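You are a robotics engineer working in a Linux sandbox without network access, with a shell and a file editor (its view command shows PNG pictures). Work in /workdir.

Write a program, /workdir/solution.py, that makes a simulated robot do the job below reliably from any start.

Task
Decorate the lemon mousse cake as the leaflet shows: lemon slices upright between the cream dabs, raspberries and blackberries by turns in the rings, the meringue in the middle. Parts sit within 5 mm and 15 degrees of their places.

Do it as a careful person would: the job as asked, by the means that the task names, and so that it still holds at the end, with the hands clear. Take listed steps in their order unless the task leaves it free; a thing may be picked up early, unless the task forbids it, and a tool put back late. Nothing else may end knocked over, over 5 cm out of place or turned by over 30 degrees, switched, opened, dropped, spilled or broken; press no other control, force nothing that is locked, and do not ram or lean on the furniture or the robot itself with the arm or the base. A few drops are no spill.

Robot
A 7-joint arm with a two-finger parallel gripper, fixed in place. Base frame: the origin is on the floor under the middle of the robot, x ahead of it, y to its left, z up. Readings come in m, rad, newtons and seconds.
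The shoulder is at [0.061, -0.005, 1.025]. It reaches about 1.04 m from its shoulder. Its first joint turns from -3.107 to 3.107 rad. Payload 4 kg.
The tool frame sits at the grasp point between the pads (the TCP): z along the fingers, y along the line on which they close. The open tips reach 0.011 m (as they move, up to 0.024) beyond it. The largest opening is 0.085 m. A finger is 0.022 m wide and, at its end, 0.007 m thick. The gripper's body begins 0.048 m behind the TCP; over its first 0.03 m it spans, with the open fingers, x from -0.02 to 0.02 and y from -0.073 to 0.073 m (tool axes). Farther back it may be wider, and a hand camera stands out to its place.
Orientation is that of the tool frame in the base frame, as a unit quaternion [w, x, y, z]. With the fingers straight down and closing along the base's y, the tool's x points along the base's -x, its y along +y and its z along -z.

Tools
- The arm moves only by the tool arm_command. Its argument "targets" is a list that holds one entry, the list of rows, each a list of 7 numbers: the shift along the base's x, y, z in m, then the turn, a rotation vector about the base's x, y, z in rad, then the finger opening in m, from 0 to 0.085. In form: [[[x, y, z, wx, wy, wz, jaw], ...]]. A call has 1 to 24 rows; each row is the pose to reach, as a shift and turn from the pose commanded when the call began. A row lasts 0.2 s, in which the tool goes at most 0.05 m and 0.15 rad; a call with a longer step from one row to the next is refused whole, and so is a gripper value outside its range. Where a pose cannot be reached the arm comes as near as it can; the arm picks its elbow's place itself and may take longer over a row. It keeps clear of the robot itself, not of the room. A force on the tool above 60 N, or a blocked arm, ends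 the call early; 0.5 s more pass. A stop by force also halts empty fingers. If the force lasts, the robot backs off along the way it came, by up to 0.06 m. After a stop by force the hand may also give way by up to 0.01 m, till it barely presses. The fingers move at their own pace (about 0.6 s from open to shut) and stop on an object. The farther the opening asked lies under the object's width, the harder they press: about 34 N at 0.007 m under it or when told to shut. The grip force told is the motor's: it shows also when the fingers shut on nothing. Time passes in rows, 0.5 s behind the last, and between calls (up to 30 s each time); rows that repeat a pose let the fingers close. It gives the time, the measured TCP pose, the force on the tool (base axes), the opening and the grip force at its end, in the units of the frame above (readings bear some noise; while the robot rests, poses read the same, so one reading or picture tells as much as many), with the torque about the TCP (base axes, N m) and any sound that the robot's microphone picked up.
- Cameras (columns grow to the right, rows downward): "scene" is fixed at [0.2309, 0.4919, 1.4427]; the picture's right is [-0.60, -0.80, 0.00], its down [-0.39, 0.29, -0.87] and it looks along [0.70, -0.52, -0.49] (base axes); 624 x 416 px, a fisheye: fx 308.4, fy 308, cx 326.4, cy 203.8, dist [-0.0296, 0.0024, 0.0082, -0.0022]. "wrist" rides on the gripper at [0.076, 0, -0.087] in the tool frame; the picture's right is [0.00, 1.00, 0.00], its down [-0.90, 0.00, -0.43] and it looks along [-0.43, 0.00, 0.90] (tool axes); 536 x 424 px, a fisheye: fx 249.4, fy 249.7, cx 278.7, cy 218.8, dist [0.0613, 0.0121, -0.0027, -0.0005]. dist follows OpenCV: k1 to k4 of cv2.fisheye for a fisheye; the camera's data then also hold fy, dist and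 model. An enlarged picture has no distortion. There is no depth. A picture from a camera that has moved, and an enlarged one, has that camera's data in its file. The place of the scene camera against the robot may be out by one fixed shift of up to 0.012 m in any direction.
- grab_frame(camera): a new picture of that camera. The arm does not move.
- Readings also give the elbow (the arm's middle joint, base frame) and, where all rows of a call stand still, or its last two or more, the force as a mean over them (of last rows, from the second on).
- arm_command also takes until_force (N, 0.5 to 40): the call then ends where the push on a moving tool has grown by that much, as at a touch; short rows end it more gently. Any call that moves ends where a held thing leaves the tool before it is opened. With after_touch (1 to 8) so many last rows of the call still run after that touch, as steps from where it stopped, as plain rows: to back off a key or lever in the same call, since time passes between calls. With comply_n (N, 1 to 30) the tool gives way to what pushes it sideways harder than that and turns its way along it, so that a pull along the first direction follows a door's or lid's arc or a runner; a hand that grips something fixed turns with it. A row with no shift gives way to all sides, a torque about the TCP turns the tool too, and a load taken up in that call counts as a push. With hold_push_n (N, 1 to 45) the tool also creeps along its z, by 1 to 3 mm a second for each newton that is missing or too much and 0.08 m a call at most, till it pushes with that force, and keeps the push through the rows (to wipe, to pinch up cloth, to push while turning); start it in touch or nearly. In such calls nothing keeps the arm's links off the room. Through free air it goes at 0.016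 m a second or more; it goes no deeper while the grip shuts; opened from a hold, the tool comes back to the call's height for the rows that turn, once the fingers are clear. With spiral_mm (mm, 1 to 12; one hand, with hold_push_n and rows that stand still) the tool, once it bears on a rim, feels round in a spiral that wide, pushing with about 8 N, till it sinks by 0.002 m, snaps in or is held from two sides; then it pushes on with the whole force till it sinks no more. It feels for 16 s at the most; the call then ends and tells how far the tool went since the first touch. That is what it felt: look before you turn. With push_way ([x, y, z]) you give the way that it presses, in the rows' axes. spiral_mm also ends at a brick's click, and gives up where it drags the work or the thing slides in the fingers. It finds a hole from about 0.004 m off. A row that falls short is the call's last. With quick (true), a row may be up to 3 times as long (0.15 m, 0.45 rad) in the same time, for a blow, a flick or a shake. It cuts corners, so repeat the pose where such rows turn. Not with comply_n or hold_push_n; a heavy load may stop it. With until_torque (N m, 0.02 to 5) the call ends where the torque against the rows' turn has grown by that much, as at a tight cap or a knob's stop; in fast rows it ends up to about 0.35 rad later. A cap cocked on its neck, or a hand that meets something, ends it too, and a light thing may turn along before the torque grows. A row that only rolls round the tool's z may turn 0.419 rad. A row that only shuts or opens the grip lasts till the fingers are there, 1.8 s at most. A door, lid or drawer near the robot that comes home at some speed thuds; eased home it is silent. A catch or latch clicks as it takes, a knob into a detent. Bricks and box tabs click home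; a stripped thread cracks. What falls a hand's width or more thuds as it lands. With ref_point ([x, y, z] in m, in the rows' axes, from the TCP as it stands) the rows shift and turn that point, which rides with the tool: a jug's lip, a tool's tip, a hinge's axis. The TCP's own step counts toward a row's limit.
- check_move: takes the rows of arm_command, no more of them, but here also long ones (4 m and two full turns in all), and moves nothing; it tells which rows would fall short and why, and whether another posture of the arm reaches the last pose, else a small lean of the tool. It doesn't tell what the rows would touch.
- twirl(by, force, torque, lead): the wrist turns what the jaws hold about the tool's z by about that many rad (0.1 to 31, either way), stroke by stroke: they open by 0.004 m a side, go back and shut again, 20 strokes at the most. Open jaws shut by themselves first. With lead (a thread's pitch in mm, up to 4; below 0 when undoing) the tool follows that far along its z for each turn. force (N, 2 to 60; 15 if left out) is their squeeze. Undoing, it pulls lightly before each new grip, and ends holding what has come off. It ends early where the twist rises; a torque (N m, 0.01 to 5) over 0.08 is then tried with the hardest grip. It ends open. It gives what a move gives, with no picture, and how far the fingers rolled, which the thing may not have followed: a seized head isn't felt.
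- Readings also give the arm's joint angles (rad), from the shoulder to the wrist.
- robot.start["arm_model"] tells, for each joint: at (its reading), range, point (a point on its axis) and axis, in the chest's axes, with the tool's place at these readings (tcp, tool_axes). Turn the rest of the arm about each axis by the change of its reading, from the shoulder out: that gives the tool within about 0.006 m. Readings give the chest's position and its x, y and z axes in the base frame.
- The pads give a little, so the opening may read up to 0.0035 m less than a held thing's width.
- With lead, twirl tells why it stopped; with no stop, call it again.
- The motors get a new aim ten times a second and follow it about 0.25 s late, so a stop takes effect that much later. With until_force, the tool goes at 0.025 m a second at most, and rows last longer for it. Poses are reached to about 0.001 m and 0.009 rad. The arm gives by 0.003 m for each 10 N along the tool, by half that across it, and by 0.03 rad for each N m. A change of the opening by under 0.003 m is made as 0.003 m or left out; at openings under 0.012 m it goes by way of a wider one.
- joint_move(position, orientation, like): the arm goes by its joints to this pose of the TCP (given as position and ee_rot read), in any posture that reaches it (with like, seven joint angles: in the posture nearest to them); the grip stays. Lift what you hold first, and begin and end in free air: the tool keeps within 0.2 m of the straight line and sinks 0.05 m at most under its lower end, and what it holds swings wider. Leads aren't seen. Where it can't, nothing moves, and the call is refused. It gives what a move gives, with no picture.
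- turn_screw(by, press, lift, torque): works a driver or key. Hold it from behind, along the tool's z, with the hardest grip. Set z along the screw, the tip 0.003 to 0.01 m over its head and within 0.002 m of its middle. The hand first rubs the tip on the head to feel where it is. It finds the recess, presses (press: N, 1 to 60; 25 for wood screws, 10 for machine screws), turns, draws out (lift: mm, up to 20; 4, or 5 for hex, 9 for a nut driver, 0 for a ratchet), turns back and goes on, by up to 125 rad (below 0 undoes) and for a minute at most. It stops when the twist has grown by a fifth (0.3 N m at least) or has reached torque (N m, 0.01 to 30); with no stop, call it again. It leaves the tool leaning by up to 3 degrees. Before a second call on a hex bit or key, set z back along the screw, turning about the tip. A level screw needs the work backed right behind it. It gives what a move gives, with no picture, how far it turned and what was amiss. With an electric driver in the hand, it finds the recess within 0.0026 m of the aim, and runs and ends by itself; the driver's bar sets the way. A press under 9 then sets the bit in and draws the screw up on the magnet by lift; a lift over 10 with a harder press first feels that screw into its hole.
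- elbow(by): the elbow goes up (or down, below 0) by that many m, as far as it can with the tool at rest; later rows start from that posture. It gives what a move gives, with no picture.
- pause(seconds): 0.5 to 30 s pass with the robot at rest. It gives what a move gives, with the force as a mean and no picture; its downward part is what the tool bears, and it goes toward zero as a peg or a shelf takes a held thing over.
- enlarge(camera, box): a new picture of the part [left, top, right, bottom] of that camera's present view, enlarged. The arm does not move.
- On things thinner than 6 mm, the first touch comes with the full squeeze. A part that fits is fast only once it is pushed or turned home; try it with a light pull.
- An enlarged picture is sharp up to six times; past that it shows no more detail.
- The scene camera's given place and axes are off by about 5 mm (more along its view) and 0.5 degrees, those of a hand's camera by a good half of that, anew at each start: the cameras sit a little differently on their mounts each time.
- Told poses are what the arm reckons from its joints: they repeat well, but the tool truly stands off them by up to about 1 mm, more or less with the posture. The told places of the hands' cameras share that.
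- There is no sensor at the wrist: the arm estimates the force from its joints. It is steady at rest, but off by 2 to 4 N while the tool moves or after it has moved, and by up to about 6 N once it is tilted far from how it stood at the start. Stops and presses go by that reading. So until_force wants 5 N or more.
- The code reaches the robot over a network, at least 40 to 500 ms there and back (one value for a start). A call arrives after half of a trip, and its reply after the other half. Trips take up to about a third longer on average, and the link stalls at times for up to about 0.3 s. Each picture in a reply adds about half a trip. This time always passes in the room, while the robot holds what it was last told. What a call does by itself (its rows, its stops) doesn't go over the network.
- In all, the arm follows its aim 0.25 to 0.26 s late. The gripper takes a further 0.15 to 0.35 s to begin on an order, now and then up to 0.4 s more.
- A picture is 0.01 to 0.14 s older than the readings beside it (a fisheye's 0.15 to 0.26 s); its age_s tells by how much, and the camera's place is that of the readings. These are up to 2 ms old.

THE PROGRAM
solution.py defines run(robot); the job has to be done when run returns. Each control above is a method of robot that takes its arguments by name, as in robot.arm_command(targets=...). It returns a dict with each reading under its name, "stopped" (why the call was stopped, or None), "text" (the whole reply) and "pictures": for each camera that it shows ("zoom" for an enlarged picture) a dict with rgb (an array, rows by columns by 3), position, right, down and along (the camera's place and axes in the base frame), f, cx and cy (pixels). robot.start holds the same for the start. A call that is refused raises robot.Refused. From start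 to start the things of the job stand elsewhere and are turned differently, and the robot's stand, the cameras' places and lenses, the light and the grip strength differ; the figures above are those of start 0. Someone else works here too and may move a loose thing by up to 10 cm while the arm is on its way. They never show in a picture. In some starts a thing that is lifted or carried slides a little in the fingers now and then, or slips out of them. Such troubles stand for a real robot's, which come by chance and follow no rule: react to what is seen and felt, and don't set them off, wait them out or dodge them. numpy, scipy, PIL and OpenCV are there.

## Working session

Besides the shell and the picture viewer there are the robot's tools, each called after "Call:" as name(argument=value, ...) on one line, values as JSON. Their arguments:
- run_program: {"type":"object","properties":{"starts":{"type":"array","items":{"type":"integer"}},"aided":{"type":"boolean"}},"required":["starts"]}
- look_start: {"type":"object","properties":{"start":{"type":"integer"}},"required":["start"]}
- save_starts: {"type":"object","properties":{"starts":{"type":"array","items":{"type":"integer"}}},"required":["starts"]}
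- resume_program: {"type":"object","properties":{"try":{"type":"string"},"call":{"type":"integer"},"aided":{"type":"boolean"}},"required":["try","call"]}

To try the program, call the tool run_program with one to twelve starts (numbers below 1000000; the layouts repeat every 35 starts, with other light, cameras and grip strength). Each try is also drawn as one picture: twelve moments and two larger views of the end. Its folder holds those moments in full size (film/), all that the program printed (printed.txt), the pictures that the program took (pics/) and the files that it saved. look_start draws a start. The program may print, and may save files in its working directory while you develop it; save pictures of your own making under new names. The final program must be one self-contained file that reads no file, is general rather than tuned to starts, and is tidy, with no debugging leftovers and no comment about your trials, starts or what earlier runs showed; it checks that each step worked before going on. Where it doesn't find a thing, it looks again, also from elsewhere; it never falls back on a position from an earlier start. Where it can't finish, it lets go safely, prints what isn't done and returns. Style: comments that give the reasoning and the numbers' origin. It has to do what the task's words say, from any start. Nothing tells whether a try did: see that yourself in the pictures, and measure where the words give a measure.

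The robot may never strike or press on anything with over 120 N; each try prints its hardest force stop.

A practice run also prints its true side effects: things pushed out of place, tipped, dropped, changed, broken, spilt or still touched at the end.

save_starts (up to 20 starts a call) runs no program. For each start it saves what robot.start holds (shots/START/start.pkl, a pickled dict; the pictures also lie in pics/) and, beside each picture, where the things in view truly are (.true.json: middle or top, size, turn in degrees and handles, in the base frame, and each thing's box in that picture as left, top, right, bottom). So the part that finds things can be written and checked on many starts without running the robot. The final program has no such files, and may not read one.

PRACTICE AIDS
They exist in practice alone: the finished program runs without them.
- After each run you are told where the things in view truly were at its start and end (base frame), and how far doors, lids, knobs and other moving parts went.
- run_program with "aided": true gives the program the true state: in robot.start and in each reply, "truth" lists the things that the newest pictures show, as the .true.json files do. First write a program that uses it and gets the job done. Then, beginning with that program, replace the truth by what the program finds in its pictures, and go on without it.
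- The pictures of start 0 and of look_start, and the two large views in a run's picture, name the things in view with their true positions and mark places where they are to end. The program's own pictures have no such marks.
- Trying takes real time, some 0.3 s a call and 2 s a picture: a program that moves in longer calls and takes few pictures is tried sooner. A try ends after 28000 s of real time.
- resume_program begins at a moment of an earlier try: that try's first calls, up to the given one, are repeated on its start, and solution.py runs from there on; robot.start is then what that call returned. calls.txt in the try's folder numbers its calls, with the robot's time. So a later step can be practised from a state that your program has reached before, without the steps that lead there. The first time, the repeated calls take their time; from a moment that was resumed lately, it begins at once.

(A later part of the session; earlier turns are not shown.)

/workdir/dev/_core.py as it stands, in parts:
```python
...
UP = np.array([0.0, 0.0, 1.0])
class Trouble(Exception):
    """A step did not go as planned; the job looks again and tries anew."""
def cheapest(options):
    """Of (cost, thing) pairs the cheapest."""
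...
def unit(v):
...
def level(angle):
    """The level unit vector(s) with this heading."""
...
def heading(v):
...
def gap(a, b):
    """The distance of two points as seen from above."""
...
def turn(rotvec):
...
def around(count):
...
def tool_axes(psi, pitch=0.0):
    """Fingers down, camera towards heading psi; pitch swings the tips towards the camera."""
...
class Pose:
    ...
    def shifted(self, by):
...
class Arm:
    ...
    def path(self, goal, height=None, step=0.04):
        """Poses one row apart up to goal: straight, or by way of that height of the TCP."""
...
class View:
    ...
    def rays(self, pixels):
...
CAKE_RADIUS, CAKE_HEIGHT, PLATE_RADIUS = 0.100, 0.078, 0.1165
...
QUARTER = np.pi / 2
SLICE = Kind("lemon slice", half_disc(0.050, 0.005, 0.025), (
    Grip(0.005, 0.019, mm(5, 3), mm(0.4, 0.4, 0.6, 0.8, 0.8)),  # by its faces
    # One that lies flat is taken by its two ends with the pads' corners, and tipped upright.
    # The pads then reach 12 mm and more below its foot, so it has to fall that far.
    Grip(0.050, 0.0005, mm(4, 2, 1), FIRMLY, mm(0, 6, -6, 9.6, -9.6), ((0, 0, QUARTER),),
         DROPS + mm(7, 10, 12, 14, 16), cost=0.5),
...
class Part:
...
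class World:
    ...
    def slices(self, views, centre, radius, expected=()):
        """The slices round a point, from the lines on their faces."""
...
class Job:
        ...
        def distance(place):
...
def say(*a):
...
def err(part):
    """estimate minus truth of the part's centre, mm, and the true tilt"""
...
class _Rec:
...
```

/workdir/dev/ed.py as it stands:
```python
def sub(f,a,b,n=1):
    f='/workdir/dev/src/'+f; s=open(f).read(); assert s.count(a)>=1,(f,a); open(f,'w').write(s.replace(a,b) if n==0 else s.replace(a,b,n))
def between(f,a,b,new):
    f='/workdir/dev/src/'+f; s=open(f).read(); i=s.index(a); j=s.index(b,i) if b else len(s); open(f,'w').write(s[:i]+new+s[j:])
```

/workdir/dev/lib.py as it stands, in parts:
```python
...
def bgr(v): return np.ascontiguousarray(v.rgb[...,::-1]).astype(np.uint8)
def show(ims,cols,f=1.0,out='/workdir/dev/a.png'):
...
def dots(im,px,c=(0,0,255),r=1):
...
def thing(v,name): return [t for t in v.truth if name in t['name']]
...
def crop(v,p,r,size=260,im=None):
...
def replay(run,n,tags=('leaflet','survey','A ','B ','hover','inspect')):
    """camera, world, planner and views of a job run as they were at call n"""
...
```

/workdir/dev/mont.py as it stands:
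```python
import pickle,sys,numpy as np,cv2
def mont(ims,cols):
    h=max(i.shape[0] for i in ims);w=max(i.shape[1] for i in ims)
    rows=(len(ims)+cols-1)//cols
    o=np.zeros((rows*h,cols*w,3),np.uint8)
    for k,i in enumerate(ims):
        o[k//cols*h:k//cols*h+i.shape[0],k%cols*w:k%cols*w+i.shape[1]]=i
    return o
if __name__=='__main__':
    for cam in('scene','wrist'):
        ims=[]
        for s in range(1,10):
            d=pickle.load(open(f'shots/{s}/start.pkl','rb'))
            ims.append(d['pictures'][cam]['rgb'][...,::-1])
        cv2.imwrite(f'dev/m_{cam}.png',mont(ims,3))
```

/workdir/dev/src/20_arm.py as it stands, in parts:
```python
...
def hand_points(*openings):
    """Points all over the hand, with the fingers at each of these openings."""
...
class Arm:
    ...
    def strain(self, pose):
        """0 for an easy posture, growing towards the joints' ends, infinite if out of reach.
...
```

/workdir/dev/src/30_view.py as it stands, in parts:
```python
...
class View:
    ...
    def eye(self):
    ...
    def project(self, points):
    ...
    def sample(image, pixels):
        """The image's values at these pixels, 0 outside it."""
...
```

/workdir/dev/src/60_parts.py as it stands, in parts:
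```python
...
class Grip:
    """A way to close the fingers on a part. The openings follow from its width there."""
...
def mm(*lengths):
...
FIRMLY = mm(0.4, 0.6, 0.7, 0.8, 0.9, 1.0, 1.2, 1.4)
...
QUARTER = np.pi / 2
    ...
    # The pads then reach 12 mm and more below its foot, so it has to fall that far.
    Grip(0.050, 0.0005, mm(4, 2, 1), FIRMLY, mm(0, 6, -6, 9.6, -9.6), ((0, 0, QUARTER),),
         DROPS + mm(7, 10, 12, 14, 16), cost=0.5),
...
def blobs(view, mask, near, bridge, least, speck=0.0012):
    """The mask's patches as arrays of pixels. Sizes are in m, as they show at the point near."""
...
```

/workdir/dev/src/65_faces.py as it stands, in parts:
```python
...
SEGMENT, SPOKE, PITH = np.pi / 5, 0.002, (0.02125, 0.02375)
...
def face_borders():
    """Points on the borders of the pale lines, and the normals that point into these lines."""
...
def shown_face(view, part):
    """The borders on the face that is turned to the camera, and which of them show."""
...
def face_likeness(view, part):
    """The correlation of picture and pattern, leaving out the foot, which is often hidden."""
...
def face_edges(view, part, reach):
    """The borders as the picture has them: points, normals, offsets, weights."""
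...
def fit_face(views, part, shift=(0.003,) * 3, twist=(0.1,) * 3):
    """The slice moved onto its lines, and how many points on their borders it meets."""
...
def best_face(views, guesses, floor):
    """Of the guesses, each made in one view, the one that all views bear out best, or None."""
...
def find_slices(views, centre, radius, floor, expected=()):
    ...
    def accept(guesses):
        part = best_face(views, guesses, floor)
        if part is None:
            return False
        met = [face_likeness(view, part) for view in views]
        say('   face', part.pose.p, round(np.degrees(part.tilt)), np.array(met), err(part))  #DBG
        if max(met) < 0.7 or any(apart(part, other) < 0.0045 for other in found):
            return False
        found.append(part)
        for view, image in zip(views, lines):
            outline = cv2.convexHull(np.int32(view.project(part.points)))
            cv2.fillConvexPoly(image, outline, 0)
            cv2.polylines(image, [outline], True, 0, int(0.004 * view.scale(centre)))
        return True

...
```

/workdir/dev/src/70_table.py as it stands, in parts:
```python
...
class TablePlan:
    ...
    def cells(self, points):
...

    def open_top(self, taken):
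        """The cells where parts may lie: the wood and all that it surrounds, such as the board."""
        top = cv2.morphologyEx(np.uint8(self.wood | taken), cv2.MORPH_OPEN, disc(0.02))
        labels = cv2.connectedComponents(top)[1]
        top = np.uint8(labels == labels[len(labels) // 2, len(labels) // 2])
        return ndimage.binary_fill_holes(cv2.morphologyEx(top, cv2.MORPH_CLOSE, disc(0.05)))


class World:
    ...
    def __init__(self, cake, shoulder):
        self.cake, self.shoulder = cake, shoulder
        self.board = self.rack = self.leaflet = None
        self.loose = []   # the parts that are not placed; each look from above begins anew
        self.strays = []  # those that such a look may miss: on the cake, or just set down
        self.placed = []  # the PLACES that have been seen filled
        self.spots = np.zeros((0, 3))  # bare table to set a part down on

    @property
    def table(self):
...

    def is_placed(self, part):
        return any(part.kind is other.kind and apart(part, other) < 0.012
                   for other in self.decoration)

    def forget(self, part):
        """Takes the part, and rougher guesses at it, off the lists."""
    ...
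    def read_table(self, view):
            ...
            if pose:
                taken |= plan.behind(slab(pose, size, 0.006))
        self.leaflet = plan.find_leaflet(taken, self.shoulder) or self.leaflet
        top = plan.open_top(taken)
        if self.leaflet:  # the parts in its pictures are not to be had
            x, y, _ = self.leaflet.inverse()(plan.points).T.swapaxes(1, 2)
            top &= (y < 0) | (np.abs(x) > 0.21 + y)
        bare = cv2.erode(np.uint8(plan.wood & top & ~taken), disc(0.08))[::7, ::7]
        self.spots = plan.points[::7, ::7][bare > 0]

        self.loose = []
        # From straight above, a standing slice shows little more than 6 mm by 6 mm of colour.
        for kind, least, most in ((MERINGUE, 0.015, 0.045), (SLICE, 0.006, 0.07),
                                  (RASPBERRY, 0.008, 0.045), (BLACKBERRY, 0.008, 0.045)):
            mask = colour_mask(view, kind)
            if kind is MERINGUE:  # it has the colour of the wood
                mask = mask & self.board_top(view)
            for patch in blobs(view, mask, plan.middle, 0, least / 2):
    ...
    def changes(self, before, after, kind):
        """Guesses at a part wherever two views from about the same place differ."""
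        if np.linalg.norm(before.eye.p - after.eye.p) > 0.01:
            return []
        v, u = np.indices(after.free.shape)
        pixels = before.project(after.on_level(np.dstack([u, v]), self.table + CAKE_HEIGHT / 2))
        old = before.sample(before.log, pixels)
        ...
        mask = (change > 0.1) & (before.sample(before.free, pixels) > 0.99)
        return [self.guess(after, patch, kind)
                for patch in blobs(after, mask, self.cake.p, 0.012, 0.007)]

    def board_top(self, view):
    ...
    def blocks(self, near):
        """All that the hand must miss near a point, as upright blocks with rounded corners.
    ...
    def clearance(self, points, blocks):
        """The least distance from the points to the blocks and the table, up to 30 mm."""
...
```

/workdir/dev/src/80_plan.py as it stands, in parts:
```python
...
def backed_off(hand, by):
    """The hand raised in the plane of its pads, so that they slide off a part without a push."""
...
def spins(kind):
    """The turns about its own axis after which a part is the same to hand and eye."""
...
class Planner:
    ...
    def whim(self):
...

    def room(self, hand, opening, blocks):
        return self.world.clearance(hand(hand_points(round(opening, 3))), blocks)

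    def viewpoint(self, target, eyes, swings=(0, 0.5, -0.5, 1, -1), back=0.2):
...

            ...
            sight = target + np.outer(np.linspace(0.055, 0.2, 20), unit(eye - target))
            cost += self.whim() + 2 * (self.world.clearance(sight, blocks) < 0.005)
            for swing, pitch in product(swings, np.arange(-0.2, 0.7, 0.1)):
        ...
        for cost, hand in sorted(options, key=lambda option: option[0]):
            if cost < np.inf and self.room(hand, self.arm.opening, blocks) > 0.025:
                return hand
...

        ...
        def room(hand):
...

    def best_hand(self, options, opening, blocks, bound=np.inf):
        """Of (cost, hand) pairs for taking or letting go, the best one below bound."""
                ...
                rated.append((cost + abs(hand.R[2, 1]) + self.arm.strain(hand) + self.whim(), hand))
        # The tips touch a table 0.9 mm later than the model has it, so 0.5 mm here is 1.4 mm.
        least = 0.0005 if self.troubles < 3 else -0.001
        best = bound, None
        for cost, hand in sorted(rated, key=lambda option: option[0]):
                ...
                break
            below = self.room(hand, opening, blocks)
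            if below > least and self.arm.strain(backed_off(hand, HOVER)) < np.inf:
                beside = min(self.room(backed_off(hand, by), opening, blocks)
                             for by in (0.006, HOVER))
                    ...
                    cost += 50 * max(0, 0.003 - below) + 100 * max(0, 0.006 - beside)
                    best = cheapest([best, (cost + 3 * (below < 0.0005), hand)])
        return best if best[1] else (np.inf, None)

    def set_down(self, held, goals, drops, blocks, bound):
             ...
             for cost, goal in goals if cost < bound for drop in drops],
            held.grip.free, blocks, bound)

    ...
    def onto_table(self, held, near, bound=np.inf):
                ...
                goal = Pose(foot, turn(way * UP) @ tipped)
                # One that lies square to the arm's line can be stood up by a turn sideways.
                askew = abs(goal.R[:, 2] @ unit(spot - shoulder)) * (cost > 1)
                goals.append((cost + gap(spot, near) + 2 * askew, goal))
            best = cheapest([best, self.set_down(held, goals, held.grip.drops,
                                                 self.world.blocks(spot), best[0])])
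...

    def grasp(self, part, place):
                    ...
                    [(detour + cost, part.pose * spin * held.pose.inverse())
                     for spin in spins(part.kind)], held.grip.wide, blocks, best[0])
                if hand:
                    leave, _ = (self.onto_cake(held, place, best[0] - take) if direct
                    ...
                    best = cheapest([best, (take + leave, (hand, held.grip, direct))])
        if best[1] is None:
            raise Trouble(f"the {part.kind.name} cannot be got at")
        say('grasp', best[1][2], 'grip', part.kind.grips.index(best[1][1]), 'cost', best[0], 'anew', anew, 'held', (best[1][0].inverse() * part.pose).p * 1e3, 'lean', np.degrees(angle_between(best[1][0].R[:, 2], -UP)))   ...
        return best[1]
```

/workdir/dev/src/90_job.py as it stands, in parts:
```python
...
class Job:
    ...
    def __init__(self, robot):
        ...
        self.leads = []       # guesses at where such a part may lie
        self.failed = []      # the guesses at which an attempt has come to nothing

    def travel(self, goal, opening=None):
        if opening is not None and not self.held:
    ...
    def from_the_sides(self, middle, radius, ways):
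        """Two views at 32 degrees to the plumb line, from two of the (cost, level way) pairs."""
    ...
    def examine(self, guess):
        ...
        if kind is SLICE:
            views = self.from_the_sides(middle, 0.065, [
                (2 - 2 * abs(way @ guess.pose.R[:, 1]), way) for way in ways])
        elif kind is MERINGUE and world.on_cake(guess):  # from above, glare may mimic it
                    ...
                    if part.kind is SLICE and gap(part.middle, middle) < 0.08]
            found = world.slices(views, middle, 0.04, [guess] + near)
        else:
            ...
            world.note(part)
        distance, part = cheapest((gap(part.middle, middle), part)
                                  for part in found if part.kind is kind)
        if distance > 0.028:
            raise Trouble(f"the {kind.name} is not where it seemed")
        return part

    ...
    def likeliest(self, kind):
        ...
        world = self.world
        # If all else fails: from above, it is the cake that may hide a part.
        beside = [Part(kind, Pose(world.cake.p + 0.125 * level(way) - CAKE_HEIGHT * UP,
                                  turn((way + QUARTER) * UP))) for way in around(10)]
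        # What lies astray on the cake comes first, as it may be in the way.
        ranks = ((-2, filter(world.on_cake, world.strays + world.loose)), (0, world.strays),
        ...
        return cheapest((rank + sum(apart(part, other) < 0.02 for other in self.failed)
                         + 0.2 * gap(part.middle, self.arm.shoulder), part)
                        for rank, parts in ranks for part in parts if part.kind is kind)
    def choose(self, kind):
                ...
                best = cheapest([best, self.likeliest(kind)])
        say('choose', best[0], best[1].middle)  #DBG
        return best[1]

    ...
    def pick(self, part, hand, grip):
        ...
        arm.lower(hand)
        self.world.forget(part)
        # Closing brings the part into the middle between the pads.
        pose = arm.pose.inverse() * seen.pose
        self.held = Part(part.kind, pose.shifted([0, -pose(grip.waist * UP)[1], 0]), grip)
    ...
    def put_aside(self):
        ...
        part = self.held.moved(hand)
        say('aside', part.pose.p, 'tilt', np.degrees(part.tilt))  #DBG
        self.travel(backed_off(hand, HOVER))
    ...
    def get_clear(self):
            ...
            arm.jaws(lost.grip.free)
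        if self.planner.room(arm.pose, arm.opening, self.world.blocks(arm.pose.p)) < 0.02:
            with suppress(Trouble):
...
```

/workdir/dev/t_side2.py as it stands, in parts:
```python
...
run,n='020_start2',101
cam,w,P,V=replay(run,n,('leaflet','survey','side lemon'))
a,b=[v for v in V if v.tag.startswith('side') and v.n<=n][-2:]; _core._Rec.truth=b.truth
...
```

```bash
cd /workdir/dev && cat > /tmp/e.py <<'EOF'
from ed import *
between('65_faces.py','def face_likeness(','def face_edges(','''def face_likeness(view, part, shifts=np.zeros(3)):
    """The correlation of picture and pattern, with the slice shifted by each of these shifts."""
    points, inward, shown = shown_face(view, part)
    upper = shown & (face_borders()[0][:, 2] > 0.008)  # the foot is often hidden
    points = points + shifts[..., None, :]
    pale, yellow = (view.sample(view.yellow, view.project(points + by * inward))[..., upper]
                    for by in (0.001, -0.001))
    contrast = yellow - pale
    spread = np.sum(contrast ** 2 + 0.05 ** 2, -1) * max(upper.sum(), 60)
    return contrast.sum(-1) / np.sqrt(spread + 1e-9)


''')
between('65_faces.py','    fits = []\n    for view, guess in guesses:','    return cheapest((-met','''    fits, depths = [], np.arange(-18, 19) * 0.0008
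    for view, guess in guesses:
        first = fit_face([view], guess)[0].pose
        shifts = np.outer(depths, unit(first.p - view.eye.p))
        # The pattern repeats from segment to segment, so the guess may be one of them off.
        for by in (0, SEGMENT, -SEGMENT):
            part = Part(SLICE, Pose(first.p, first.R @ turn([0, by, 0])))
            # One view hardly tells the distance. The others do, where they clearly show the face.
            likeness = np.array([face_likeness(other, part, shifts) for other in views])
            best = np.argmax(np.sum(likeness * (likeness > 0.6), 0) - 10 * np.abs(depths))
            fits.append(fit_face(views, Part(SLICE, part.pose.shifted(shifts[best]))))
''')
EOF
python /tmp/e.py 2>&1 || PYTHONPATH=. python /tmp/e.py
sed -i 's/rng.normal(0,1,3)\*\[.003,.003,0\]\*(1 if t\[.centre.\]\[2\]<.8 else .3)/(rng.normal(0,1,3)*[.005,.005,0]-[0,0,.003])*(1 if t["centre"][2]<.8 else .2)/' t_side.py; grep -n "rng.normal" t_side.py | cut -c1-200; time python t_side.py 019; time python t_side.py 020
```

```text
Traceback (most recent call last):
  File "/tmp/e.py", line 1, in <module>
    from ed import *
ModuleNotFoundError: No module named 'ed'
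10:        g=Part(SLICE,Pose(np.array(t['centre'])-.0125*UP+(rng.normal(0,1,3)*[.005,.005,0]-[0,0,.003])*(1 if t["centre"][2]<.8 else .2),turn((np.radians(t['yaw'])+rng.normal(0,.05))*UP)))
34 own [ 3.2  7.4  7.5  9.4 99.  99. ] 1.3 any [1.8 1.8 3.2 7.4 7.5 9.4] n 2.0 upright 0.88 t 0.36
18 own [1.5 1.5 1.7 1.7 1.7 1.8] 1.3 any [1.5 1.5 1.7 1.7 1.7 1.8] n 1.0 upright 1.0 t 0.11
48 own [99. 99. 99. 99. 99. 99.] 1.1 any [1.4 1.4 1.4 1.4 1.6 1.6] n 1.6 upright 0.88 t 0.38
12 own [1.2 1.3 1.5 1.6 1.6 1.7] 1.2 any [1.2 1.3 1.5 1.6 1.6 1.7] n 1.0 upright 0.75 t 33.56
real	0m13.046s
user	0m21.366s
sys	0m0.815s

real	6m54.226s
user	6m58.931s
sys	0m1.352s
```

```bash
cd /workdir/dev && grep -n "depths" src/65_faces.py; cat > t_side.py <<'EOF'
from lib import *
import _core,sys,time
from multiprocessing import Pool
def one(run):
    cam,w,P,V=replay(run,20,('leaflet','survey','side lemon')); out=[]; V=[v for v in V if v.tag.startswith('side')]; rng=np.random.default_rng(0)
    for a,b in zip(V[::2],V[1::2]):
        _core._Rec.truth=b.truth
        # the point both views aim at
        A=np.zeros((3,3)); B=np.zeros(3)
        for v in (a,b):
            r=v.rays(v.size/2); M=np.eye(3)-np.outer(r,r); A+=M; B+=M@v.eye.p
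        c=np.linalg.solve(A,B)
        T=[t for t in thing(b,'lemon slice') if 'rack' not in t['name']]
        if not T: continue
        t=min(T,key=lambda t:np.linalg.norm(np.array(t['centre'])-c))
        if np.linalg.norm(np.array(t['centre'])-c)>.03: continue
        on=t['centre'][2]>.8
        g=Part(SLICE,Pose(np.array(t['centre'])-.0125*UP+(rng.normal(0,1,3)*[.004,.004,0]-[0,0,.003])*(.2 if on else 1),turn((np.radians(t['yaw'])+rng.normal(0,.05))*UP)))
        t0=time.time(); F=w.slices([a,b],g.middle,0.04,[g]); dt=time.time()-t0
        E=[min((np.linalg.norm(f.pose(.0125*UP)-u['centre']),u is t) for u in T) for f in F]
        own=[e for e,d in E if d]
        out.append((own[0]*1e3 if own else 99, max([e for e,d in E]+[0])*1e3, len(F), all(f.upright for f in F), dt, on))
        if out[-1][0]>3 or out[-1][1]>3 or dt>3: print(run,b.n,np.round(out[-1],1),'tilt',t['tilt'],err(g),flush=True)
    return out
with Pool(2) as p: R=np.array(sum(p.map(one,[os.path.basename(r) for a in sys.argv[1:] for r in sorted(glob.glob('/workdir/runs/%s*'%a))]),[]))
for on in (0,1):
    Q=R[R[:,5]==on]; print(len(Q),'own',np.sort(Q[:,0])[-6:].round(1),np.median(Q[:,0]).round(1),'any',np.sort(Q[:,1])[-6:].round(1),'n',Q[:,2].mean().round(1),'upright',Q[:,3].mean().round(2),'t',Q[:,4].mean().round(2))
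EOF
time timeout 200 python t_side.py 019 020
```

```text
119:    fits, depths = [], np.arange(-18, 19) * 0.0008
122:        shifts = np.outer(depths, unit(first.p - view.eye.p))
128:            best = np.argmax(np.sum(likeness * (likeness > 0.6), 0) - 10 * np.abs(depths))
019_start25 186 [8.2 8.2 2.  1.  0.3 0. ] tilt 0 err [-5.   6.1 -3. ] t0
019_start8 107 [8.2 8.2 2.  1.  0.2 0. ] tilt 0 err [-0.5  5.5 -3. ] t0
020_start4 101 [3.2 3.2 2.  0.  0.3 0. ] tilt 0 err [-2.8 -5.1 -3. ] t0
72 own [1.6 1.7 3.  3.2 8.2 8.2] 1.1 any [1.7 1.8 3.  3.2 8.2 8.2] n 1.9 upright 0.88 t 0.35
28 own [1.6 1.7 1.7 1.7 1.7 1.8] 1.2 any [1.6 1.7 1.7 1.7 1.7 1.8] n 1.0 upright 0.89 t 0.15
real	0m24.604s
user	0m43.514s
sys	0m1.375s
```

```bash
cd /workdir/dev && cat > t_side2.py <<'EOF'
from lib import *
import _core
ims=[]
for run,n,e in (('019_start25',186,[-5,6.1,-3]),('019_start8',107,[-.5,5.5,-3]),('020_start4',101,[-2.8,-5.1,-3])):
    cam,w,P,V=replay(run,n,('leaflet','survey','side lemon'))
    a,b=[v for v in V if v.tag.startswith('side') and v.n<=n][-2:]; _core._Rec.truth=b.truth
    T=[t for t in thing(b,'lemon slice') if 'rack' not in t['name']]
    t=min(T,key=lambda t:np.linalg.norm(b.project(np.array(t['centre']))-b.size/2))
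    g=Part(SLICE,Pose(np.array(t['centre'])-.0125*UP+np.array(e)/1e3,turn(np.radians(t['yaw'])*UP)))
    _core._OUT.clear(); F=w.slices([a,b],g.middle,0.04,[g]); print(run); print('\n'.join(_core._OUT))
    for view in (a,b):
        first,met=fit_face([view],g); print('first',err(first),round(met),np.degrees(first.tilt).round(),[round(float(face_likeness(v,first)),2) for v in (a,b)])
    for v in (a,b):
        im=bgr(v)
        for f in F: dots(im,v.project(shown_face(v,f)[0]))
        ims.append(crop(v,g.middle,.06,400,im))
show(ims,2)
EOF
timeout 100 python t_side2.py
```

```text
019_start25
[0 0]    face [0.3448 0.3823 0.7485] 10 [0.2272 0.2196] err [-5.8  3.3  0.8] t0
[0 0]    face [0.3323 0.4074 0.7476] 0 [0.9549 0.9677] err [-0.7  0.3  0.1] t0
[0 0]    face [0.3499 0.3817 0.7475] 0 [0.954  0.9752] err [-0.1  0.7  0. ] t0
[0 0] slice [0.3323 0.4079 0.7487] tilt 0 True err [-0.7  0.9  1.2] t0
[0 0] slice [0.3502 0.3811 0.7487] tilt 0 True err [0.2 0.1 1.2] t0
first err [-7.3  4.2 -1.7] t0 3 6.0 [0.04, 0.17]
first err [-6.3  4.1 -0.3] t0 14 10.0 [0.19, 0.22]
019_start8
[0 0]    face [0.3632 0.6679 0.7477] 0 [0.9431 0.9601] err [ 0.1 -0.   0.2] t0
[0 0]    face [0.3814 0.6429 0.7477] 0 [0.9207 0.9732] err [ 0.4 -0.1  0.2] t0
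[0 0] slice [0.3631 0.6681 0.7484] tilt 0 True err [0.1 0.1 0.9] t0
[0 0] slice [0.3815 0.6428 0.7484] tilt 0 True err [ 0.5 -0.2  0.9] t0
first err [ 1.7  3.  -3.4] t0 0 19.0 [0.0, -0.34]
first err [-0.7  0.9 -1.4] t0 67 1.0 [-0.24, 0.96]
020_start4
[0 0]    face [0.3192 0.5195 0.748 ] 1 [0.973  0.9366] err [ 0.3  0.6 -0.5] t0
[0 0]    face [0.2923 0.5353 0.7482] 0 [0.9634 0.9374] err [0.3 0.4 0.7] t0
[0 0] slice [0.3192 0.5196 0.7486] tilt 1 True err [0.2 0.6 0.1] t0
[0 0] slice [0.2923 0.5354 0.7486] tilt 0 True err [0.3 0.4 1.1] t0
first err [-3.  -6.  -2.1] t0 6 6.0 [-0.06, -0.02]
first err [-4.  -5.5 -0.4] t0 13 6.0 [-0.13, 0.43]
```

View /workdir/dev/a.png

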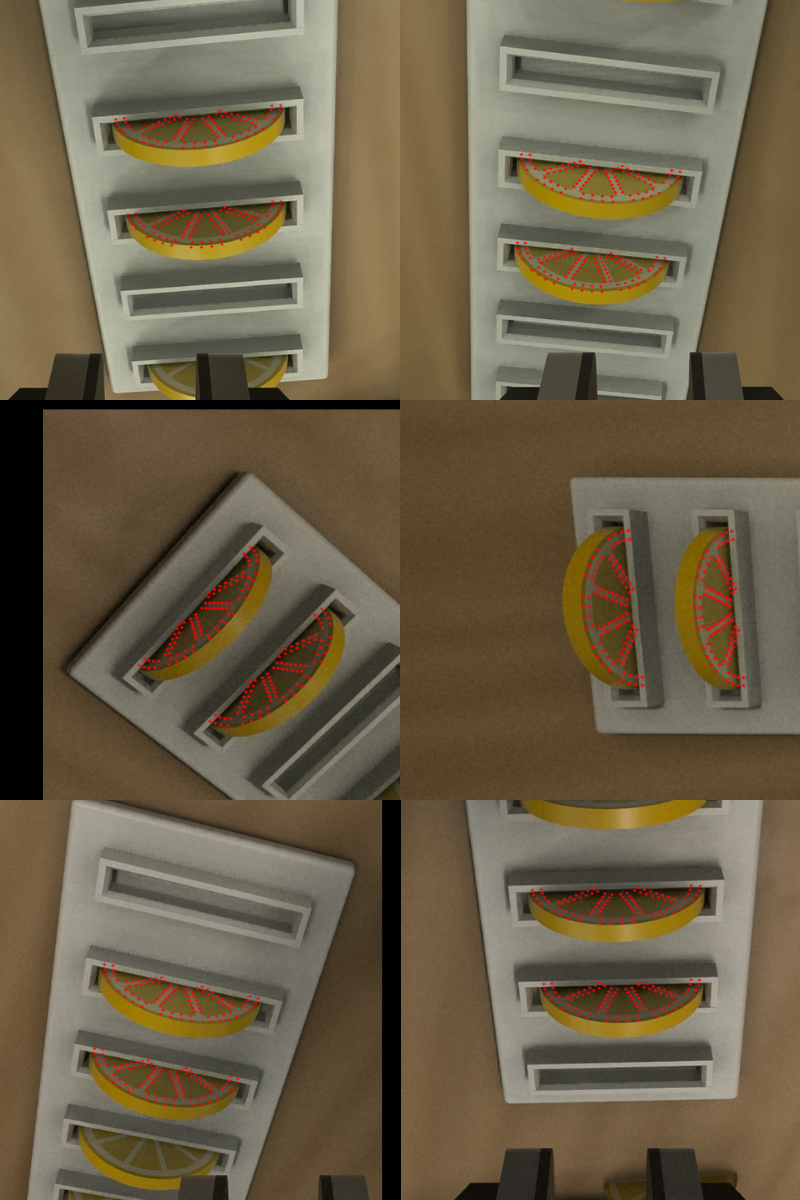

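```bash
cd /workdir/dev && sed -i 's/t0=time.time(); F=w.slices/_core._OUT.clear(); t0=time.time(); F=w.slices/; s/err(g),flush=True)/err(g),"\\n"+"\\n".join(_core._OUT),flush=True)/' t_side.py && timeout 200 python t_side.py 019 020
```

```text
019_start25 186 [8.2 8.2 2.  1.  0.3 0. ] tilt 0 err [-5.   6.1 -3. ] t0 
[0 0]    face [0.3483 0.3839 0.7421] 2 [-0.0852  0.9779] err [-1.9  3.3 -5.4] t0
[0 0]    face [0.3323 0.4074 0.7476] 0 [0.9549 0.9677] err [-0.7  0.3  0.1] t0
[0 0] slice [0.3476 0.3849 0.7407] tilt 2 True err [-2.4  3.9 -6.8] t0
[0 0] slice [0.3323 0.4079 0.7487] tilt 0 True err [-0.7  0.9  1.2] t0
019_start8 107 [8.2 8.2 2.  1.  0.4 0. ] tilt 0 err [-0.5  5.5 -3. ] t0 
[0 0]    face [0.3796 0.6448 0.7423] 2 [-0.0585  0.9726] err [-1.6  2.2 -5.2] t0
[0 0]    face [0.3632 0.6679 0.7477] 0 [0.9431 0.9601] err [ 0.1 -0.   0.2] t0
[0 0] slice [0.3786 0.6462 0.7404] tilt 2 True err [-2.4  3.2 -7.1] t0
[0 0] slice [0.3631 0.6681 0.7484] tilt 0 True err [0.1 0.1 0.9] t0
020_start4 101 [3.2 3.2 2.  0.  0.3 0. ] tilt 0 err [-2.8 -5.1 -3. ] t0 
[0 0]    face [0.3187 0.5171 0.7459] 12 [0.1472 0.7992] err [ 1.4 -0.1 -2.8] t0
[0 0]    face [0.2923 0.5353 0.7482] 0 [0.9634 0.9374] err [0.3 0.4 0.7] t0
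[0 0] slice [0.3187 0.5171 0.7459] tilt 12 False err [ 1.4 -0.1 -2.8] t0
[0 0] slice [0.2923 0.5354 0.7486] tilt 0 True err [0.3 0.4 1.1] t0
72 own [1.6 1.7 3.  3.2 8.2 8.2] 1.1 any [1.7 1.8 3.  3.2 8.2 8.2] n 1.9 upright 0.88 t 0.35
28 own [1.6 1.7 1.7 1.7 1.7 1.8] 1.2 any [1.6 1.7 1.7 1.7 1.7 1.8] n 1.0 upright 0.89 t 0.15
```

```bash
cd /workdir/dev && cat > /tmp/e.py <<'EOF'
from ed import *
sub('65_faces.py','''        part = best_face(views, guesses, floor)
        if part is None:
            return False
''','''        for _ in range(2):  # the first round may catch the lines in one view only
            part = best_face(views, guesses, floor)
            if part is None:
                return False
            guesses = [(view, part) for view in views]
''')
EOF
PYTHONPATH=. python /tmp/e.py && sed -i 's/default_rng(0)/default_rng(int(os.environ.get("S",0)))/' t_side.py && timeout 250 python t_side.py 019 020; S=1 timeout 250 python t_side.py 019 020
```

```text
72 own [1.5 1.5 1.5 1.5 1.6 1.8] 1.1 any [1.6 1.6 1.6 1.7 1.8 1.8] n 1.9 upright 0.92 t 0.44
28 own [1.6 1.7 1.7 1.7 1.7 1.8] 1.2 any [1.6 1.7 1.7 1.7 1.7 1.8] n 1.0 upright 0.89 t 0.2
72 own [1.5 1.5 1.5 1.6 1.8 3. ] 1.1 any [1.6 1.6 1.7 1.8 1.8 3. ] n 1.9 upright 0.89 t 0.42
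28 own [1.6 1.7 1.7 1.7 1.7 1.8] 1.2 any [1.6 1.7 1.7 1.7 1.7 1.8] n 1.0 upright 0.89 t 0.18
```

```bash
cd /workdir/dev && cat > /tmp/e.py <<'EOF'
from ed import *
# B
sub('80_plan.py','''    def room(self, hand, opening, blocks):
        return self.world.clearance(hand(hand_points(round(opening, 3))), blocks)
''','''    def room(self, hand, blocks, openings=None):
        """The hand's distance from things, with the fingers at these openings or as they are."""
        points = hand_points(*openings or [round(self.arm.opening, 3)])
        return self.world.clearance(hand(points), blocks)
''')
sub('80_plan.py','self.room(hand, self.arm.opening, blocks) > 0.025','self.room(hand, blocks) > 0.025')
sub('80_plan.py','def best_hand(self, options, opening, blocks, bound=np.inf):','def best_hand(self, options, openings, blocks, bound=np.inf):')
sub('80_plan.py','''        # The tips touch a table 0.9 mm later than the model has it, so 0.5 mm here is 1.4 mm.
        least = 0.0005 if self.troubles < 3 else -0.001
''','''        # The tips touch a table 0.9 mm later than the model has it, so 0 still leaves room.
        least = 0 if self.troubles < 3 else -0.001
''')
sub('80_plan.py','below = self.room(hand, opening, blocks)','below = self.room(hand, blocks, openings)')
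sub('80_plan.py','self.room(backed_off(hand, by), opening, blocks)','self.room(backed_off(hand, by), blocks, openings)')
sub('80_plan.py','3 * (below < 0.0005)','3 * (below < 0)')
sub('80_plan.py','            held.grip.free, blocks, bound)','            (held.grip.width, held.grip.free), blocks, bound)')
sub('80_plan.py','''                     for spin in spins(part.kind)], held.grip.wide, blocks, best[0])''','''                     for spin in spins(part.kind)],
                    (held.grip.wide, held.grip.width), blocks, best[0])''')
sub('90_job.py','self.planner.room(arm.pose, arm.opening, self.world.blocks(arm.pose.p))','self.planner.room(arm.pose, self.world.blocks(arm.pose.p))')
# D
sub('60_parts.py','Grip(0.050, 0.0005, mm(4, 2, 1), FIRMLY','Grip(0.050, 0.0005, mm(4, 2, 1, -1.5), FIRMLY')
# E
sub('80_plan.py','''                # One that lies square to the arm's line can be stood up by a turn sideways.
                askew = abs(goal.R[:, 2] @ unit(spot - shoulder)) * (cost > 1)
                goals.append((cost + gap(spot, near) + 2 * askew, goal))
''','''                # To stand up one that lies, the hand has to lean over it by 50 degrees.
                later = self.arm.strain(Pose(foot, tool_axes(heading(-goal.R[:, 2]), 0.9)))
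                goals.append((cost + gap(spot, near) + min(later, 3) * (cost > 1), goal))
''')
# G
sub('80_plan.py','cost += self.whim() + 2 * (self.world','cost += self.whim() + 4 * (self.world')
sub('90_job.py','''            views = self.from_the_sides(middle, 0.065, [
                (2 - 2 * abs(way @ guess.pose.R[:, 1]), way) for way in ways])''','''            # From 30 degrees to either side of a face's normal, both views show it well.
            views = self.from_the_sides(middle, 0.065, [
                (4 * abs(abs(way @ guess.pose.R[:, 1]) - 0.87), way) for way in ways])''')
# F
sub('70_table.py','''    def open_top(self, taken):''','''    def open_top(self, taken):''')
sub('70_table.py','''        self.spots = np.zeros((0, 3))  # bare table to set a part down on
''','''        self.spots = np.zeros((0, 3))  # bare table to set a part down on
        self.plan = self.top = None    # the last TablePlan, and its cells where parts may lie
''')
sub('70_table.py','''    def is_placed(self, part):''','''    def on_top(self, point):
        """Whether the point is over the table, rather than over the floor or the leaflet."""
        u, v = np.clip(self.plan.cells(point), 0, len(self.top) - 1)
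        return self.top[v, u]

    def is_placed(self, part):''')
sub('70_table.py','''        self.spots = plan.points[::7, ::7][bare > 0]
''','''        self.plan, self.top, self.spots = plan, top, plan.points[::7, ::7][bare > 0]
''')
sub('70_table.py','''        return [self.guess(after, patch, kind)
                for patch in blobs(after, mask, self.cake.p, 0.012, 0.007)]
''','''        guesses = (self.guess(after, patch, kind)
                   for patch in blobs(after, mask, self.cake.p, 0.012, 0.007))
        return [guess for guess in guesses if self.on_top(guess.middle)]
''')
sub('90_job.py','''        self.failed = []      # the guesses at which an attempt has come to nothing
''','''        self.failed = []      # the guesses at which an attempt has come to nothing
        self.latest = self.arm.shoulder  # where a part was last taken or set aside
''')
sub('90_job.py','''        # If all else fails: from above, it is the cake that may hide a part.
        beside = [Part(kind, Pose(world.cake.p + 0.125 * level(way) - CAKE_HEIGHT * UP,
                                  turn((way + QUARTER) * UP))) for way in around(10)]
''','''        # If all else fails: from above, a slice next to the cake does not stand out from it.
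        beside = [Part(SLICE, Pose(world.cake.p + 0.125 * level(way) - CAKE_HEIGHT * UP,
                                   turn((way + QUARTER) * UP))) for way in around(12)]
''')
sub('90_job.py','+ 0.2 * gap(part.middle, self.arm.shoulder), part)','+ 0.2 * gap(part.middle, self.latest), part)')
sub('90_job.py','''        say('choose', best[0], best[1].middle)  #DBG
''','''        if best[1] is None:
            raise Trouble(f"no {kind.name} is to be seen")
        say('choose', best[0], best[1].middle)  #DBG
''')
sub('90_job.py','world.slices(views, middle, 0.04, [guess] + near)','world.slices(views, middle, 0.045, [guess] + near)')
sub('90_job.py','''        distance, part = cheapest((gap(part.middle, middle), part)
                                  for part in found if part.kind is kind)
        if distance > 0.028:
''','''        _, part = cheapest((gap(part.middle, middle), part) for part in found if part.kind is kind)
        if part is None:
''')
sub('90_job.py','''        self.world.forget(part)
        # Closing''','''        self.world.forget(part)
        self.latest = part.middle
        # Closing''')
sub('90_job.py','''        say('aside', part.pose.p''','''        self.latest = part.middle
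        say('aside', part.pose.p''')
EOF
PYTHONPATH=. python /tmp/e.py && grep -n "room(" src/*.py && sed -i 's/^_KINDS=.*/_KINDS=(SLICE,); _DROPS=3; _WANT=3/' x_drop2.py && ./build.sh x_drop2.py && cat brief.py
```

```text
src/80_plan.py:45:    def room(self, hand, blocks, openings=None):
src/80_plan.py:69:            if cost < np.inf and self.room(hand, blocks) > 0.025:
src/80_plan.py:82:        def room(hand):
src/80_plan.py:85:        wanted = min(0.015, room(self.arm.aim) - 0.001, room(goal) - 0.001)
src/80_plan.py:87:            if all(room(hand) > wanted for hand in self.arm.path(goal, height, step=0.015)):
src/80_plan.py:104:            below = self.room(hand, blocks, openings)
src/80_plan.py:106:                beside = min(self.room(backed_off(hand, by), blocks, openings)
src/90_job.py:329:        if self.planner.room(arm.pose, self.world.blocks(arm.pose.p)) < 0.02:
import sys,glob,re
for r in sorted(sum([glob.glob(f'/workdir/runs/{p}*') for p in sys.argv[1:]],[])):
    print('==',r[14:]); last=None; n=0
    for l in open(r+'/out.txt'):
        l=l.strip(); k=l.split('] ',1)[-1]
        if k.startswith(('TROUBLE','LOST','DROP','aside','UNT','DOUBT','put ')) or (k.startswith('grasp') and ('False' in k or 'grip 0' not in k)) or (k.startswith(('slice','locate')) and not k.endswith((' t0',' t1'))) or 'Error' in k:
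            if k.startswith('LOST'): k='LOST '+' '.join(m.group(0) for m in re.finditer(r'\(\[[^)]*\)',k) if not re.search(r'0\.(7[56]\d*|83\d*)\], 0\)',m.group(0)))
            k=re.sub(r' at \[.*','',k); k=re.sub(r'\s+',' ',k)
            if k==last: continue
            last=k; print(l.split(']')[0]+']',k[:135])
```

Call:
run_program(starts=[1,2,4,5,10,12], aided=true)

```text
start 1: the program ran to its end; ended at 574 s after 350 calls; force stops 0; side effects: none; picture: runs/021_start1/film.png
truly, at the start (base frame, m): lemon mousse cake middle [0.585, 0.345, 0.784], turned -34.0 degrees; lemon slice middle [0.428, 0.446, 0.76], turned -135.0 degrees; lemon slice middle [0.406, 0.468, 0.76], turned -135.0 degrees; lemon slice middle [0.384, 0.49, 0.76], turned -135.0 degrees; lemon slice middle [0.362, 0.512, 0.76], turned -135.0 degrees; lemon slice middle [0.34, 0.534, 0.76], turned -135.0 degrees; lemon slice middle [0.319, 0.555, 0.76], turned -135.0 degrees; raspberry middle [0.733, 0.139, 0.758], turned 171.0 degrees; blackberry middle [0.663, 0.104, 0.753], turned 140.0 degrees; raspberry middle [0.844, 0.053, 0.751], turned 134.0 degrees; blackberry middle [0.635, 0.139, 0.753], turned -128.0 degrees; raspberry middle [0.881, 0.096, 0.751], turned -156.0 degrees; blackberry middle [0.73, 0.213, 0.76], turned -160.0 degrees; toasted meringue middle [0.811, 0.093, 0.764], turned -116.0 degrees; fruit slice rack middle [0.373, 0.501, 0.748], turned -45.0 degrees
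truly, at the end (base frame, m): lemon mousse cake middle [0.585, 0.345, 0.784], turned -34.0 degrees; lemon slice middle [0.529, 0.383, 0.83], turned 146.0 degrees; lemon slice middle [0.645, 0.375, 0.83], turned -153.0 degrees; lemon slice middle [0.59, 0.412, 0.83], turned -94.0 degrees; lemon slice middle [0.362, 0.511, 0.76], turned -135.0 degrees; lemon slice middle [0.641, 0.308, 0.83], turned 146.0 degrees; lemon slice middle [0.318, 0.556, 0.76], turned -135.0 degrees; raspberry middle [0.733, 0.139, 0.758], turned 171.0 degrees; blackberry middle [0.663, 0.104, 0.753], turned 140.0 degrees; raspberry middle [0.844, 0.053, 0.751], turned 134.0 degrees; blackberry middle [0.635, 0.139, 0.753], turned -128.0 degrees; raspberry middle [0.881, 0.096, 0.751], turned -156.0 degrees; blackberry middle [0.73, 0.213, 0.76], turned -160.0 degrees; toasted meringue middle [0.811, 0.093, 0.764], turned -116.0 degrees; fruit slice rack middle [0.373, 0.5, 0.748], turned -45.0 degrees

start 2: the program ran to its end; ended at 490 s after 294 calls; force stops 0; side effects: none; picture: runs/021_start2/film.png
truly, at the start (base frame, m): lemon mousse cake middle [0.54, 0.275, 0.784], turned 32.0 degrees; lemon slice middle [0.403, 0.417, 0.76], turned -142.0 degrees; lemon slice middle [0.384, 0.442, 0.76], turned -142.0 degrees; lemon slice middle [0.365, 0.466, 0.76], turned -142.0 degrees; lemon slice middle [0.346, 0.491, 0.76], turned -142.0 degrees; lemon slice middle [0.327, 0.515, 0.76], turned -142.0 degrees; lemon slice middle [0.308, 0.54, 0.76], turned -142.0 degrees; raspberry middle [0.713, 0.11, 0.759], turned -176.0 degrees; blackberry middle [0.774, 0.143, 0.75], turned 138.0 degrees; raspberry middle [0.741, 0.171, 0.75], turned 135.0 degrees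; blackberry middle [0.599, 0.095, 0.753], turned -43.0 degrees; raspberry middle [0.68, 0.145, 0.759], turned -150.0 degrees; blackberry middle [0.636, 0.062, 0.753], turned -166.0 degrees; toasted meringue middle [0.769, 0.069, 0.764], turned 135.0 degrees; china berry board middle [0.72, 0.083, 0.744], turned -45.0 degrees
truly, at the end (base frame, m): lemon mousse cake middle [0.54, 0.275, 0.784], turned 32.0 degrees; lemon slice middle [0.597, 0.31, 0.83], turned 32.0 degrees; lemon slice middle [0.537, 0.342, 0.83], turned -88.0 degrees; lemon slice middle [0.467, 0.375, 0.75], turned -149.0 degrees; lemon slice middle [0.599, 0.243, 0.83], turned 152.0 degrees; lemon slice middle [0.327, 0.515, 0.76], turned -142.0 degrees; lemon slice middle [0.308, 0.54, 0.76], turned -142.0 degrees; raspberry middle [0.713, 0.11, 0.759], turned -176.0 degrees; blackberry middle [0.774, 0.143, 0.75], turned 138.0 degrees; raspberry middle [0.741, 0.171, 0.75], turned 135.0 degrees; blackberry middle [0.599, 0.095, 0.753], turned -43.0 degrees; raspberry middle [0.68, 0.145, 0.759], turned -150.0 degrees; blackberry middle [0.636, 0.062, 0.753], turned -166.0 degrees; toasted meringue middle [0.769, 0.069, 0.764], turned 135.0 degrees

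start 4: the program ran to its end; ended at 725 s after 480 calls; force stops 0; side effects: none; picture: runs/021_start4/film.png
truly, at the start (base frame, m): lemon mousse cake middle [0.496, 0.388, 0.784], turned -51.0 degrees; lemon slice middle [0.345, 0.502, 0.76], turned -122.0 degrees; lemon slice middle [0.318, 0.519, 0.76], turned -122.0 degrees; lemon slice middle [0.292, 0.535, 0.76], turned -122.0 degrees; lemon slice middle [0.266, 0.552, 0.76], turned -122.0 degrees; lemon slice middle [0.24, 0.569, 0.76], turned -122.0 degrees; lemon slice middle [0.214, 0.585, 0.76], turned -122.0 degrees; raspberry middle [0.699, 0.066, 0.751], turned 9.0 degrees; blackberry middle [0.591, 0.247, 0.753], turned -160.0 degrees; raspberry middle [0.622, 0.195, 0.758], turned 140.0 degrees; blackberry middle [0.825, 0.154, 0.75], turned -107.0 degrees; raspberry middle [0.681, 0.127, 0.758], turned 10.0 degrees; blackberry middle [0.77, 0.137, 0.76], turned 127.0 degrees; toasted meringue middle [0.739, 0.187, 0.764], turned -62.0 degrees; fruit slice rack middle [0.279, 0.544, 0.748], turned -32.0 degrees
truly, at the end (base frame, m): lemon mousse cake middle [0.496, 0.388, 0.784], turned -51.0 degrees; lemon slice middle [0.4, 0.486, 0.752], turned -119.0 degrees; lemon slice middle [0.389, 0.497, 0.752], turned -119.0 degrees; lemon slice middle [0.52, 0.452, 0.83], turned -111.0 degrees; lemon slice middle [0.454, 0.441, 0.83], turned 129.0 degrees; lemon slice middle [0.563, 0.399, 0.83], turned -171.0 degrees; lemon slice middle [0.538, 0.336, 0.83], turned 129.0 degrees; raspberry middle [0.699, 0.066, 0.751], turned 9.0 degrees; blackberry middle [0.591, 0.247, 0.753], turned -160.0 degrees; raspberry middle [0.622, 0.195, 0.758], turned 140.0 degrees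; blackberry middle [0.825, 0.154, 0.75], turned -107.0 degrees; raspberry middle [0.681, 0.127, 0.758], turned 10.0 degrees; blackberry middle [0.77, 0.137, 0.76], turned 127.0 degrees; toasted meringue middle [0.739, 0.187, 0.764], turned -62.0 degrees

start 5: the program ran to its end; ended at 1008 s after 545 calls; force stops 0; side effects: none; picture: runs/021_start5/film.png
truly, at the start (base frame, m): lemon mousse cake middle [0.543, 0.237, 0.784], turned -45.0 degrees; lemon slice middle [0.352, 0.367, 0.76], turned -148.0 degrees; lemon slice middle [0.336, 0.393, 0.76], turned -148.0 degrees; lemon slice middle [0.319, 0.419, 0.76], turned -148.0 degrees; lemon slice middle [0.303, 0.446, 0.76], turned -148.0 degrees; lemon slice middle [0.286, 0.472, 0.76], turned -148.0 degrees; lemon slice middle [0.27, 0.498, 0.76], turned -148.0 degrees; raspberry middle [0.675, 0.042, 0.759], turned -114.0 degrees; blackberry middle [0.649, -0.02, 0.75], turned 140.0 degrees; raspberry middle [0.797, 0.045, 0.751], turned -118.0 degrees; blackberry middle [0.75, -0.045, 0.75], turned -134.0 degrees; raspberry middle [0.583, 0.047, 0.751], turned 91.0 degrees; blackberry middle [0.707, 0.083, 0.761], turned 104.0 degrees; toasted meringue middle [0.733, 0.033, 0.764], turned 135.0 degrees; china berry board middle [0.684, 0.048, 0.744], turned -45.0 degrees
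truly, at the end (base frame, m): lemon mousse cake middle [0.543, 0.237, 0.784], turned -45.0 degrees; lemon slice middle [0.478, 0.22, 0.83], turned -165.0 degrees; lemon slice middle [0.496, 0.285, 0.83], turned 135.0 degrees; lemon slice middle [0.526, 0.172, 0.83], turned -105.0 degrees; lemon slice middle [0.607, 0.253, 0.83], turned 15.0 degrees; lemon slice middle [0.59, 0.189, 0.83], turned 135.0 degrees; lemon slice middle [0.56, 0.302, 0.83], turned -106.0 degrees; raspberry middle [0.675, 0.042, 0.759], turned -114.0 degrees; blackberry middle [0.649, -0.02, 0.75], turned 140.0 degrees; raspberry middle [0.797, 0.045, 0.751], turned -118.0 degrees; blackberry middle [0.75, -0.045, 0.75], turned -134.0 degrees; raspberry middle [0.583, 0.047, 0.751], turned 91.0 degrees; blackberry middle [0.707, 0.083, 0.761], turned 104.0 degrees; toasted meringue middle [0.733, 0.033, 0.764], turned 135.0 degrees

start 10: the program ran to its end; ended at 554 s after 360 calls; force stops 0; side effects: none; picture: runs/021_start10/film.png
truly, at the start (base frame, m): lemon mousse cake middle [0.413, 0.457, 0.784], turned -43.0 degrees; lemon slice middle [0.251, 0.552, 0.76], turned -135.0 degrees; lemon slice middle [0.229, 0.574, 0.76], turned -135.0 degrees; lemon slice middle [0.208, 0.596, 0.76], turned -135.0 degrees; lemon slice middle [0.186, 0.618, 0.76], turned -135.0 degrees; lemon slice middle [0.164, 0.64, 0.76], turned -135.0 degrees; lemon slice middle [0.142, 0.661, 0.76], turned -135.0 degrees; raspberry middle [0.659, 0.128, 0.75], turned 45.0 degrees; blackberry middle [0.612, 0.302, 0.753], turned 49.0 degrees; raspberry middle [0.643, 0.268, 0.751], turned -23.0 degrees; blackberry middle [0.502, 0.224, 0.76], turned -141.0 degrees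; raspberry middle [0.553, 0.283, 0.758], turned -179.0 degrees; blackberry middle [0.709, 0.201, 0.753], turned 85.0 degrees; toasted meringue middle [0.625, 0.205, 0.764], turned 140.0 degrees
truly, at the end (base frame, m): lemon mousse cake middle [0.413, 0.457, 0.784], turned -43.0 degrees; lemon slice middle [0.338, 0.554, 0.751], turned -147.0 degrees; lemon slice middle [0.364, 0.503, 0.83], turned -43.0 degrees; lemon slice middle [0.313, 0.558, 0.744], turned -122.0 degrees; lemon slice middle [0.312, 0.578, 0.748], turned -116.0 degrees; lemon slice middle [0.477, 0.478, 0.83], turned -163.0 degrees; lemon slice middle [0.429, 0.523, 0.83], turned -103.0 degrees; raspberry middle [0.659, 0.128, 0.75], turned 45.0 degrees; blackberry middle [0.612, 0.302, 0.753], turned 49.0 degrees; raspberry middle [0.643, 0.268, 0.751], turned -23.0 degrees; blackberry middle [0.502, 0.224, 0.76], turned -141.0 degrees; raspberry middle [0.553, 0.283, 0.758], turned -179.0 degrees; blackberry middle [0.709, 0.201, 0.753], turned 85.0 degrees; toasted meringue middle [0.625, 0.205, 0.764], turned 140.0 degrees

start 12: the program ran to its end; ended at 908 s after 495 calls; force stops 0; side effects: none; picture: runs/021_start12/film.png
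truly, at the start (base frame, m): lemon mousse cake middle [0.524, 0.327, 0.784], turned -47.0 degrees; lemon slice middle [0.392, 0.481, 0.76], turned -128.0 degrees; lemon slice middle [0.368, 0.5, 0.76], turned -128.0 degrees; lemon slice middle [0.343, 0.519, 0.76], turned -128.0 degrees; lemon slice middle [0.319, 0.538, 0.76], turned -128.0 degrees; lemon slice middle [0.294, 0.557, 0.76], turned -128.0 degrees; lemon slice middle [0.27, 0.576, 0.76], turned -128.0 degrees; raspberry middle [0.739, 0.184, 0.759], turned -150.0 degrees; blackberry middle [0.736, 0.033, 0.753], turned -127.0 degrees; raspberry middle [0.797, 0.05, 0.75], turned 39.0 degrees; blackberry middle [0.692, 0.146, 0.761], turned -169.0 degrees; raspberry middle [0.662, 0.1, 0.751], turned 79.0 degrees; blackberry middle [0.716, 0.256, 0.76], turned 19.0 degrees; toasted meringue middle [0.784, 0.135, 0.764], turned 131.0 degrees; china berry board middle [0.736, 0.153, 0.744], turned -49.0 degrees
truly, at the end (base frame, m): lemon mousse cake middle [0.524, 0.327, 0.784], turned -47.0 degrees; lemon slice middle [0.589, 0.342, 0.83], turned -168.0 degrees; lemon slice middle [0.368, 0.5, 0.76], turned -128.0 degrees; lemon slice middle [0.544, 0.392, 0.83], turned -108.0 degrees; lemon slice middle [0.319, 0.539, 0.76], turned -128.0 degrees; lemon slice middle [0.294, 0.557, 0.76], turned -128.0 degrees; lemon slice middle [0.57, 0.278, 0.83], turned -47.0 degrees; raspberry middle [0.739, 0.184, 0.759], turned -150.0 degrees; blackberry middle [0.736, 0.033, 0.753], turned -127.0 degrees; raspberry middle [0.797, 0.05, 0.75], turned 39.0 degrees; blackberry middle [0.692, 0.146, 0.761], turned -169.0 degrees; raspberry middle [0.662, 0.1, 0.751], turned 79.0 degrees; blackberry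 middle [0.716, 0.256, 0.76], turned 19.0 degrees; toasted meringue middle [0.784, 0.135, 0.764], turned 131.0 degrees
```

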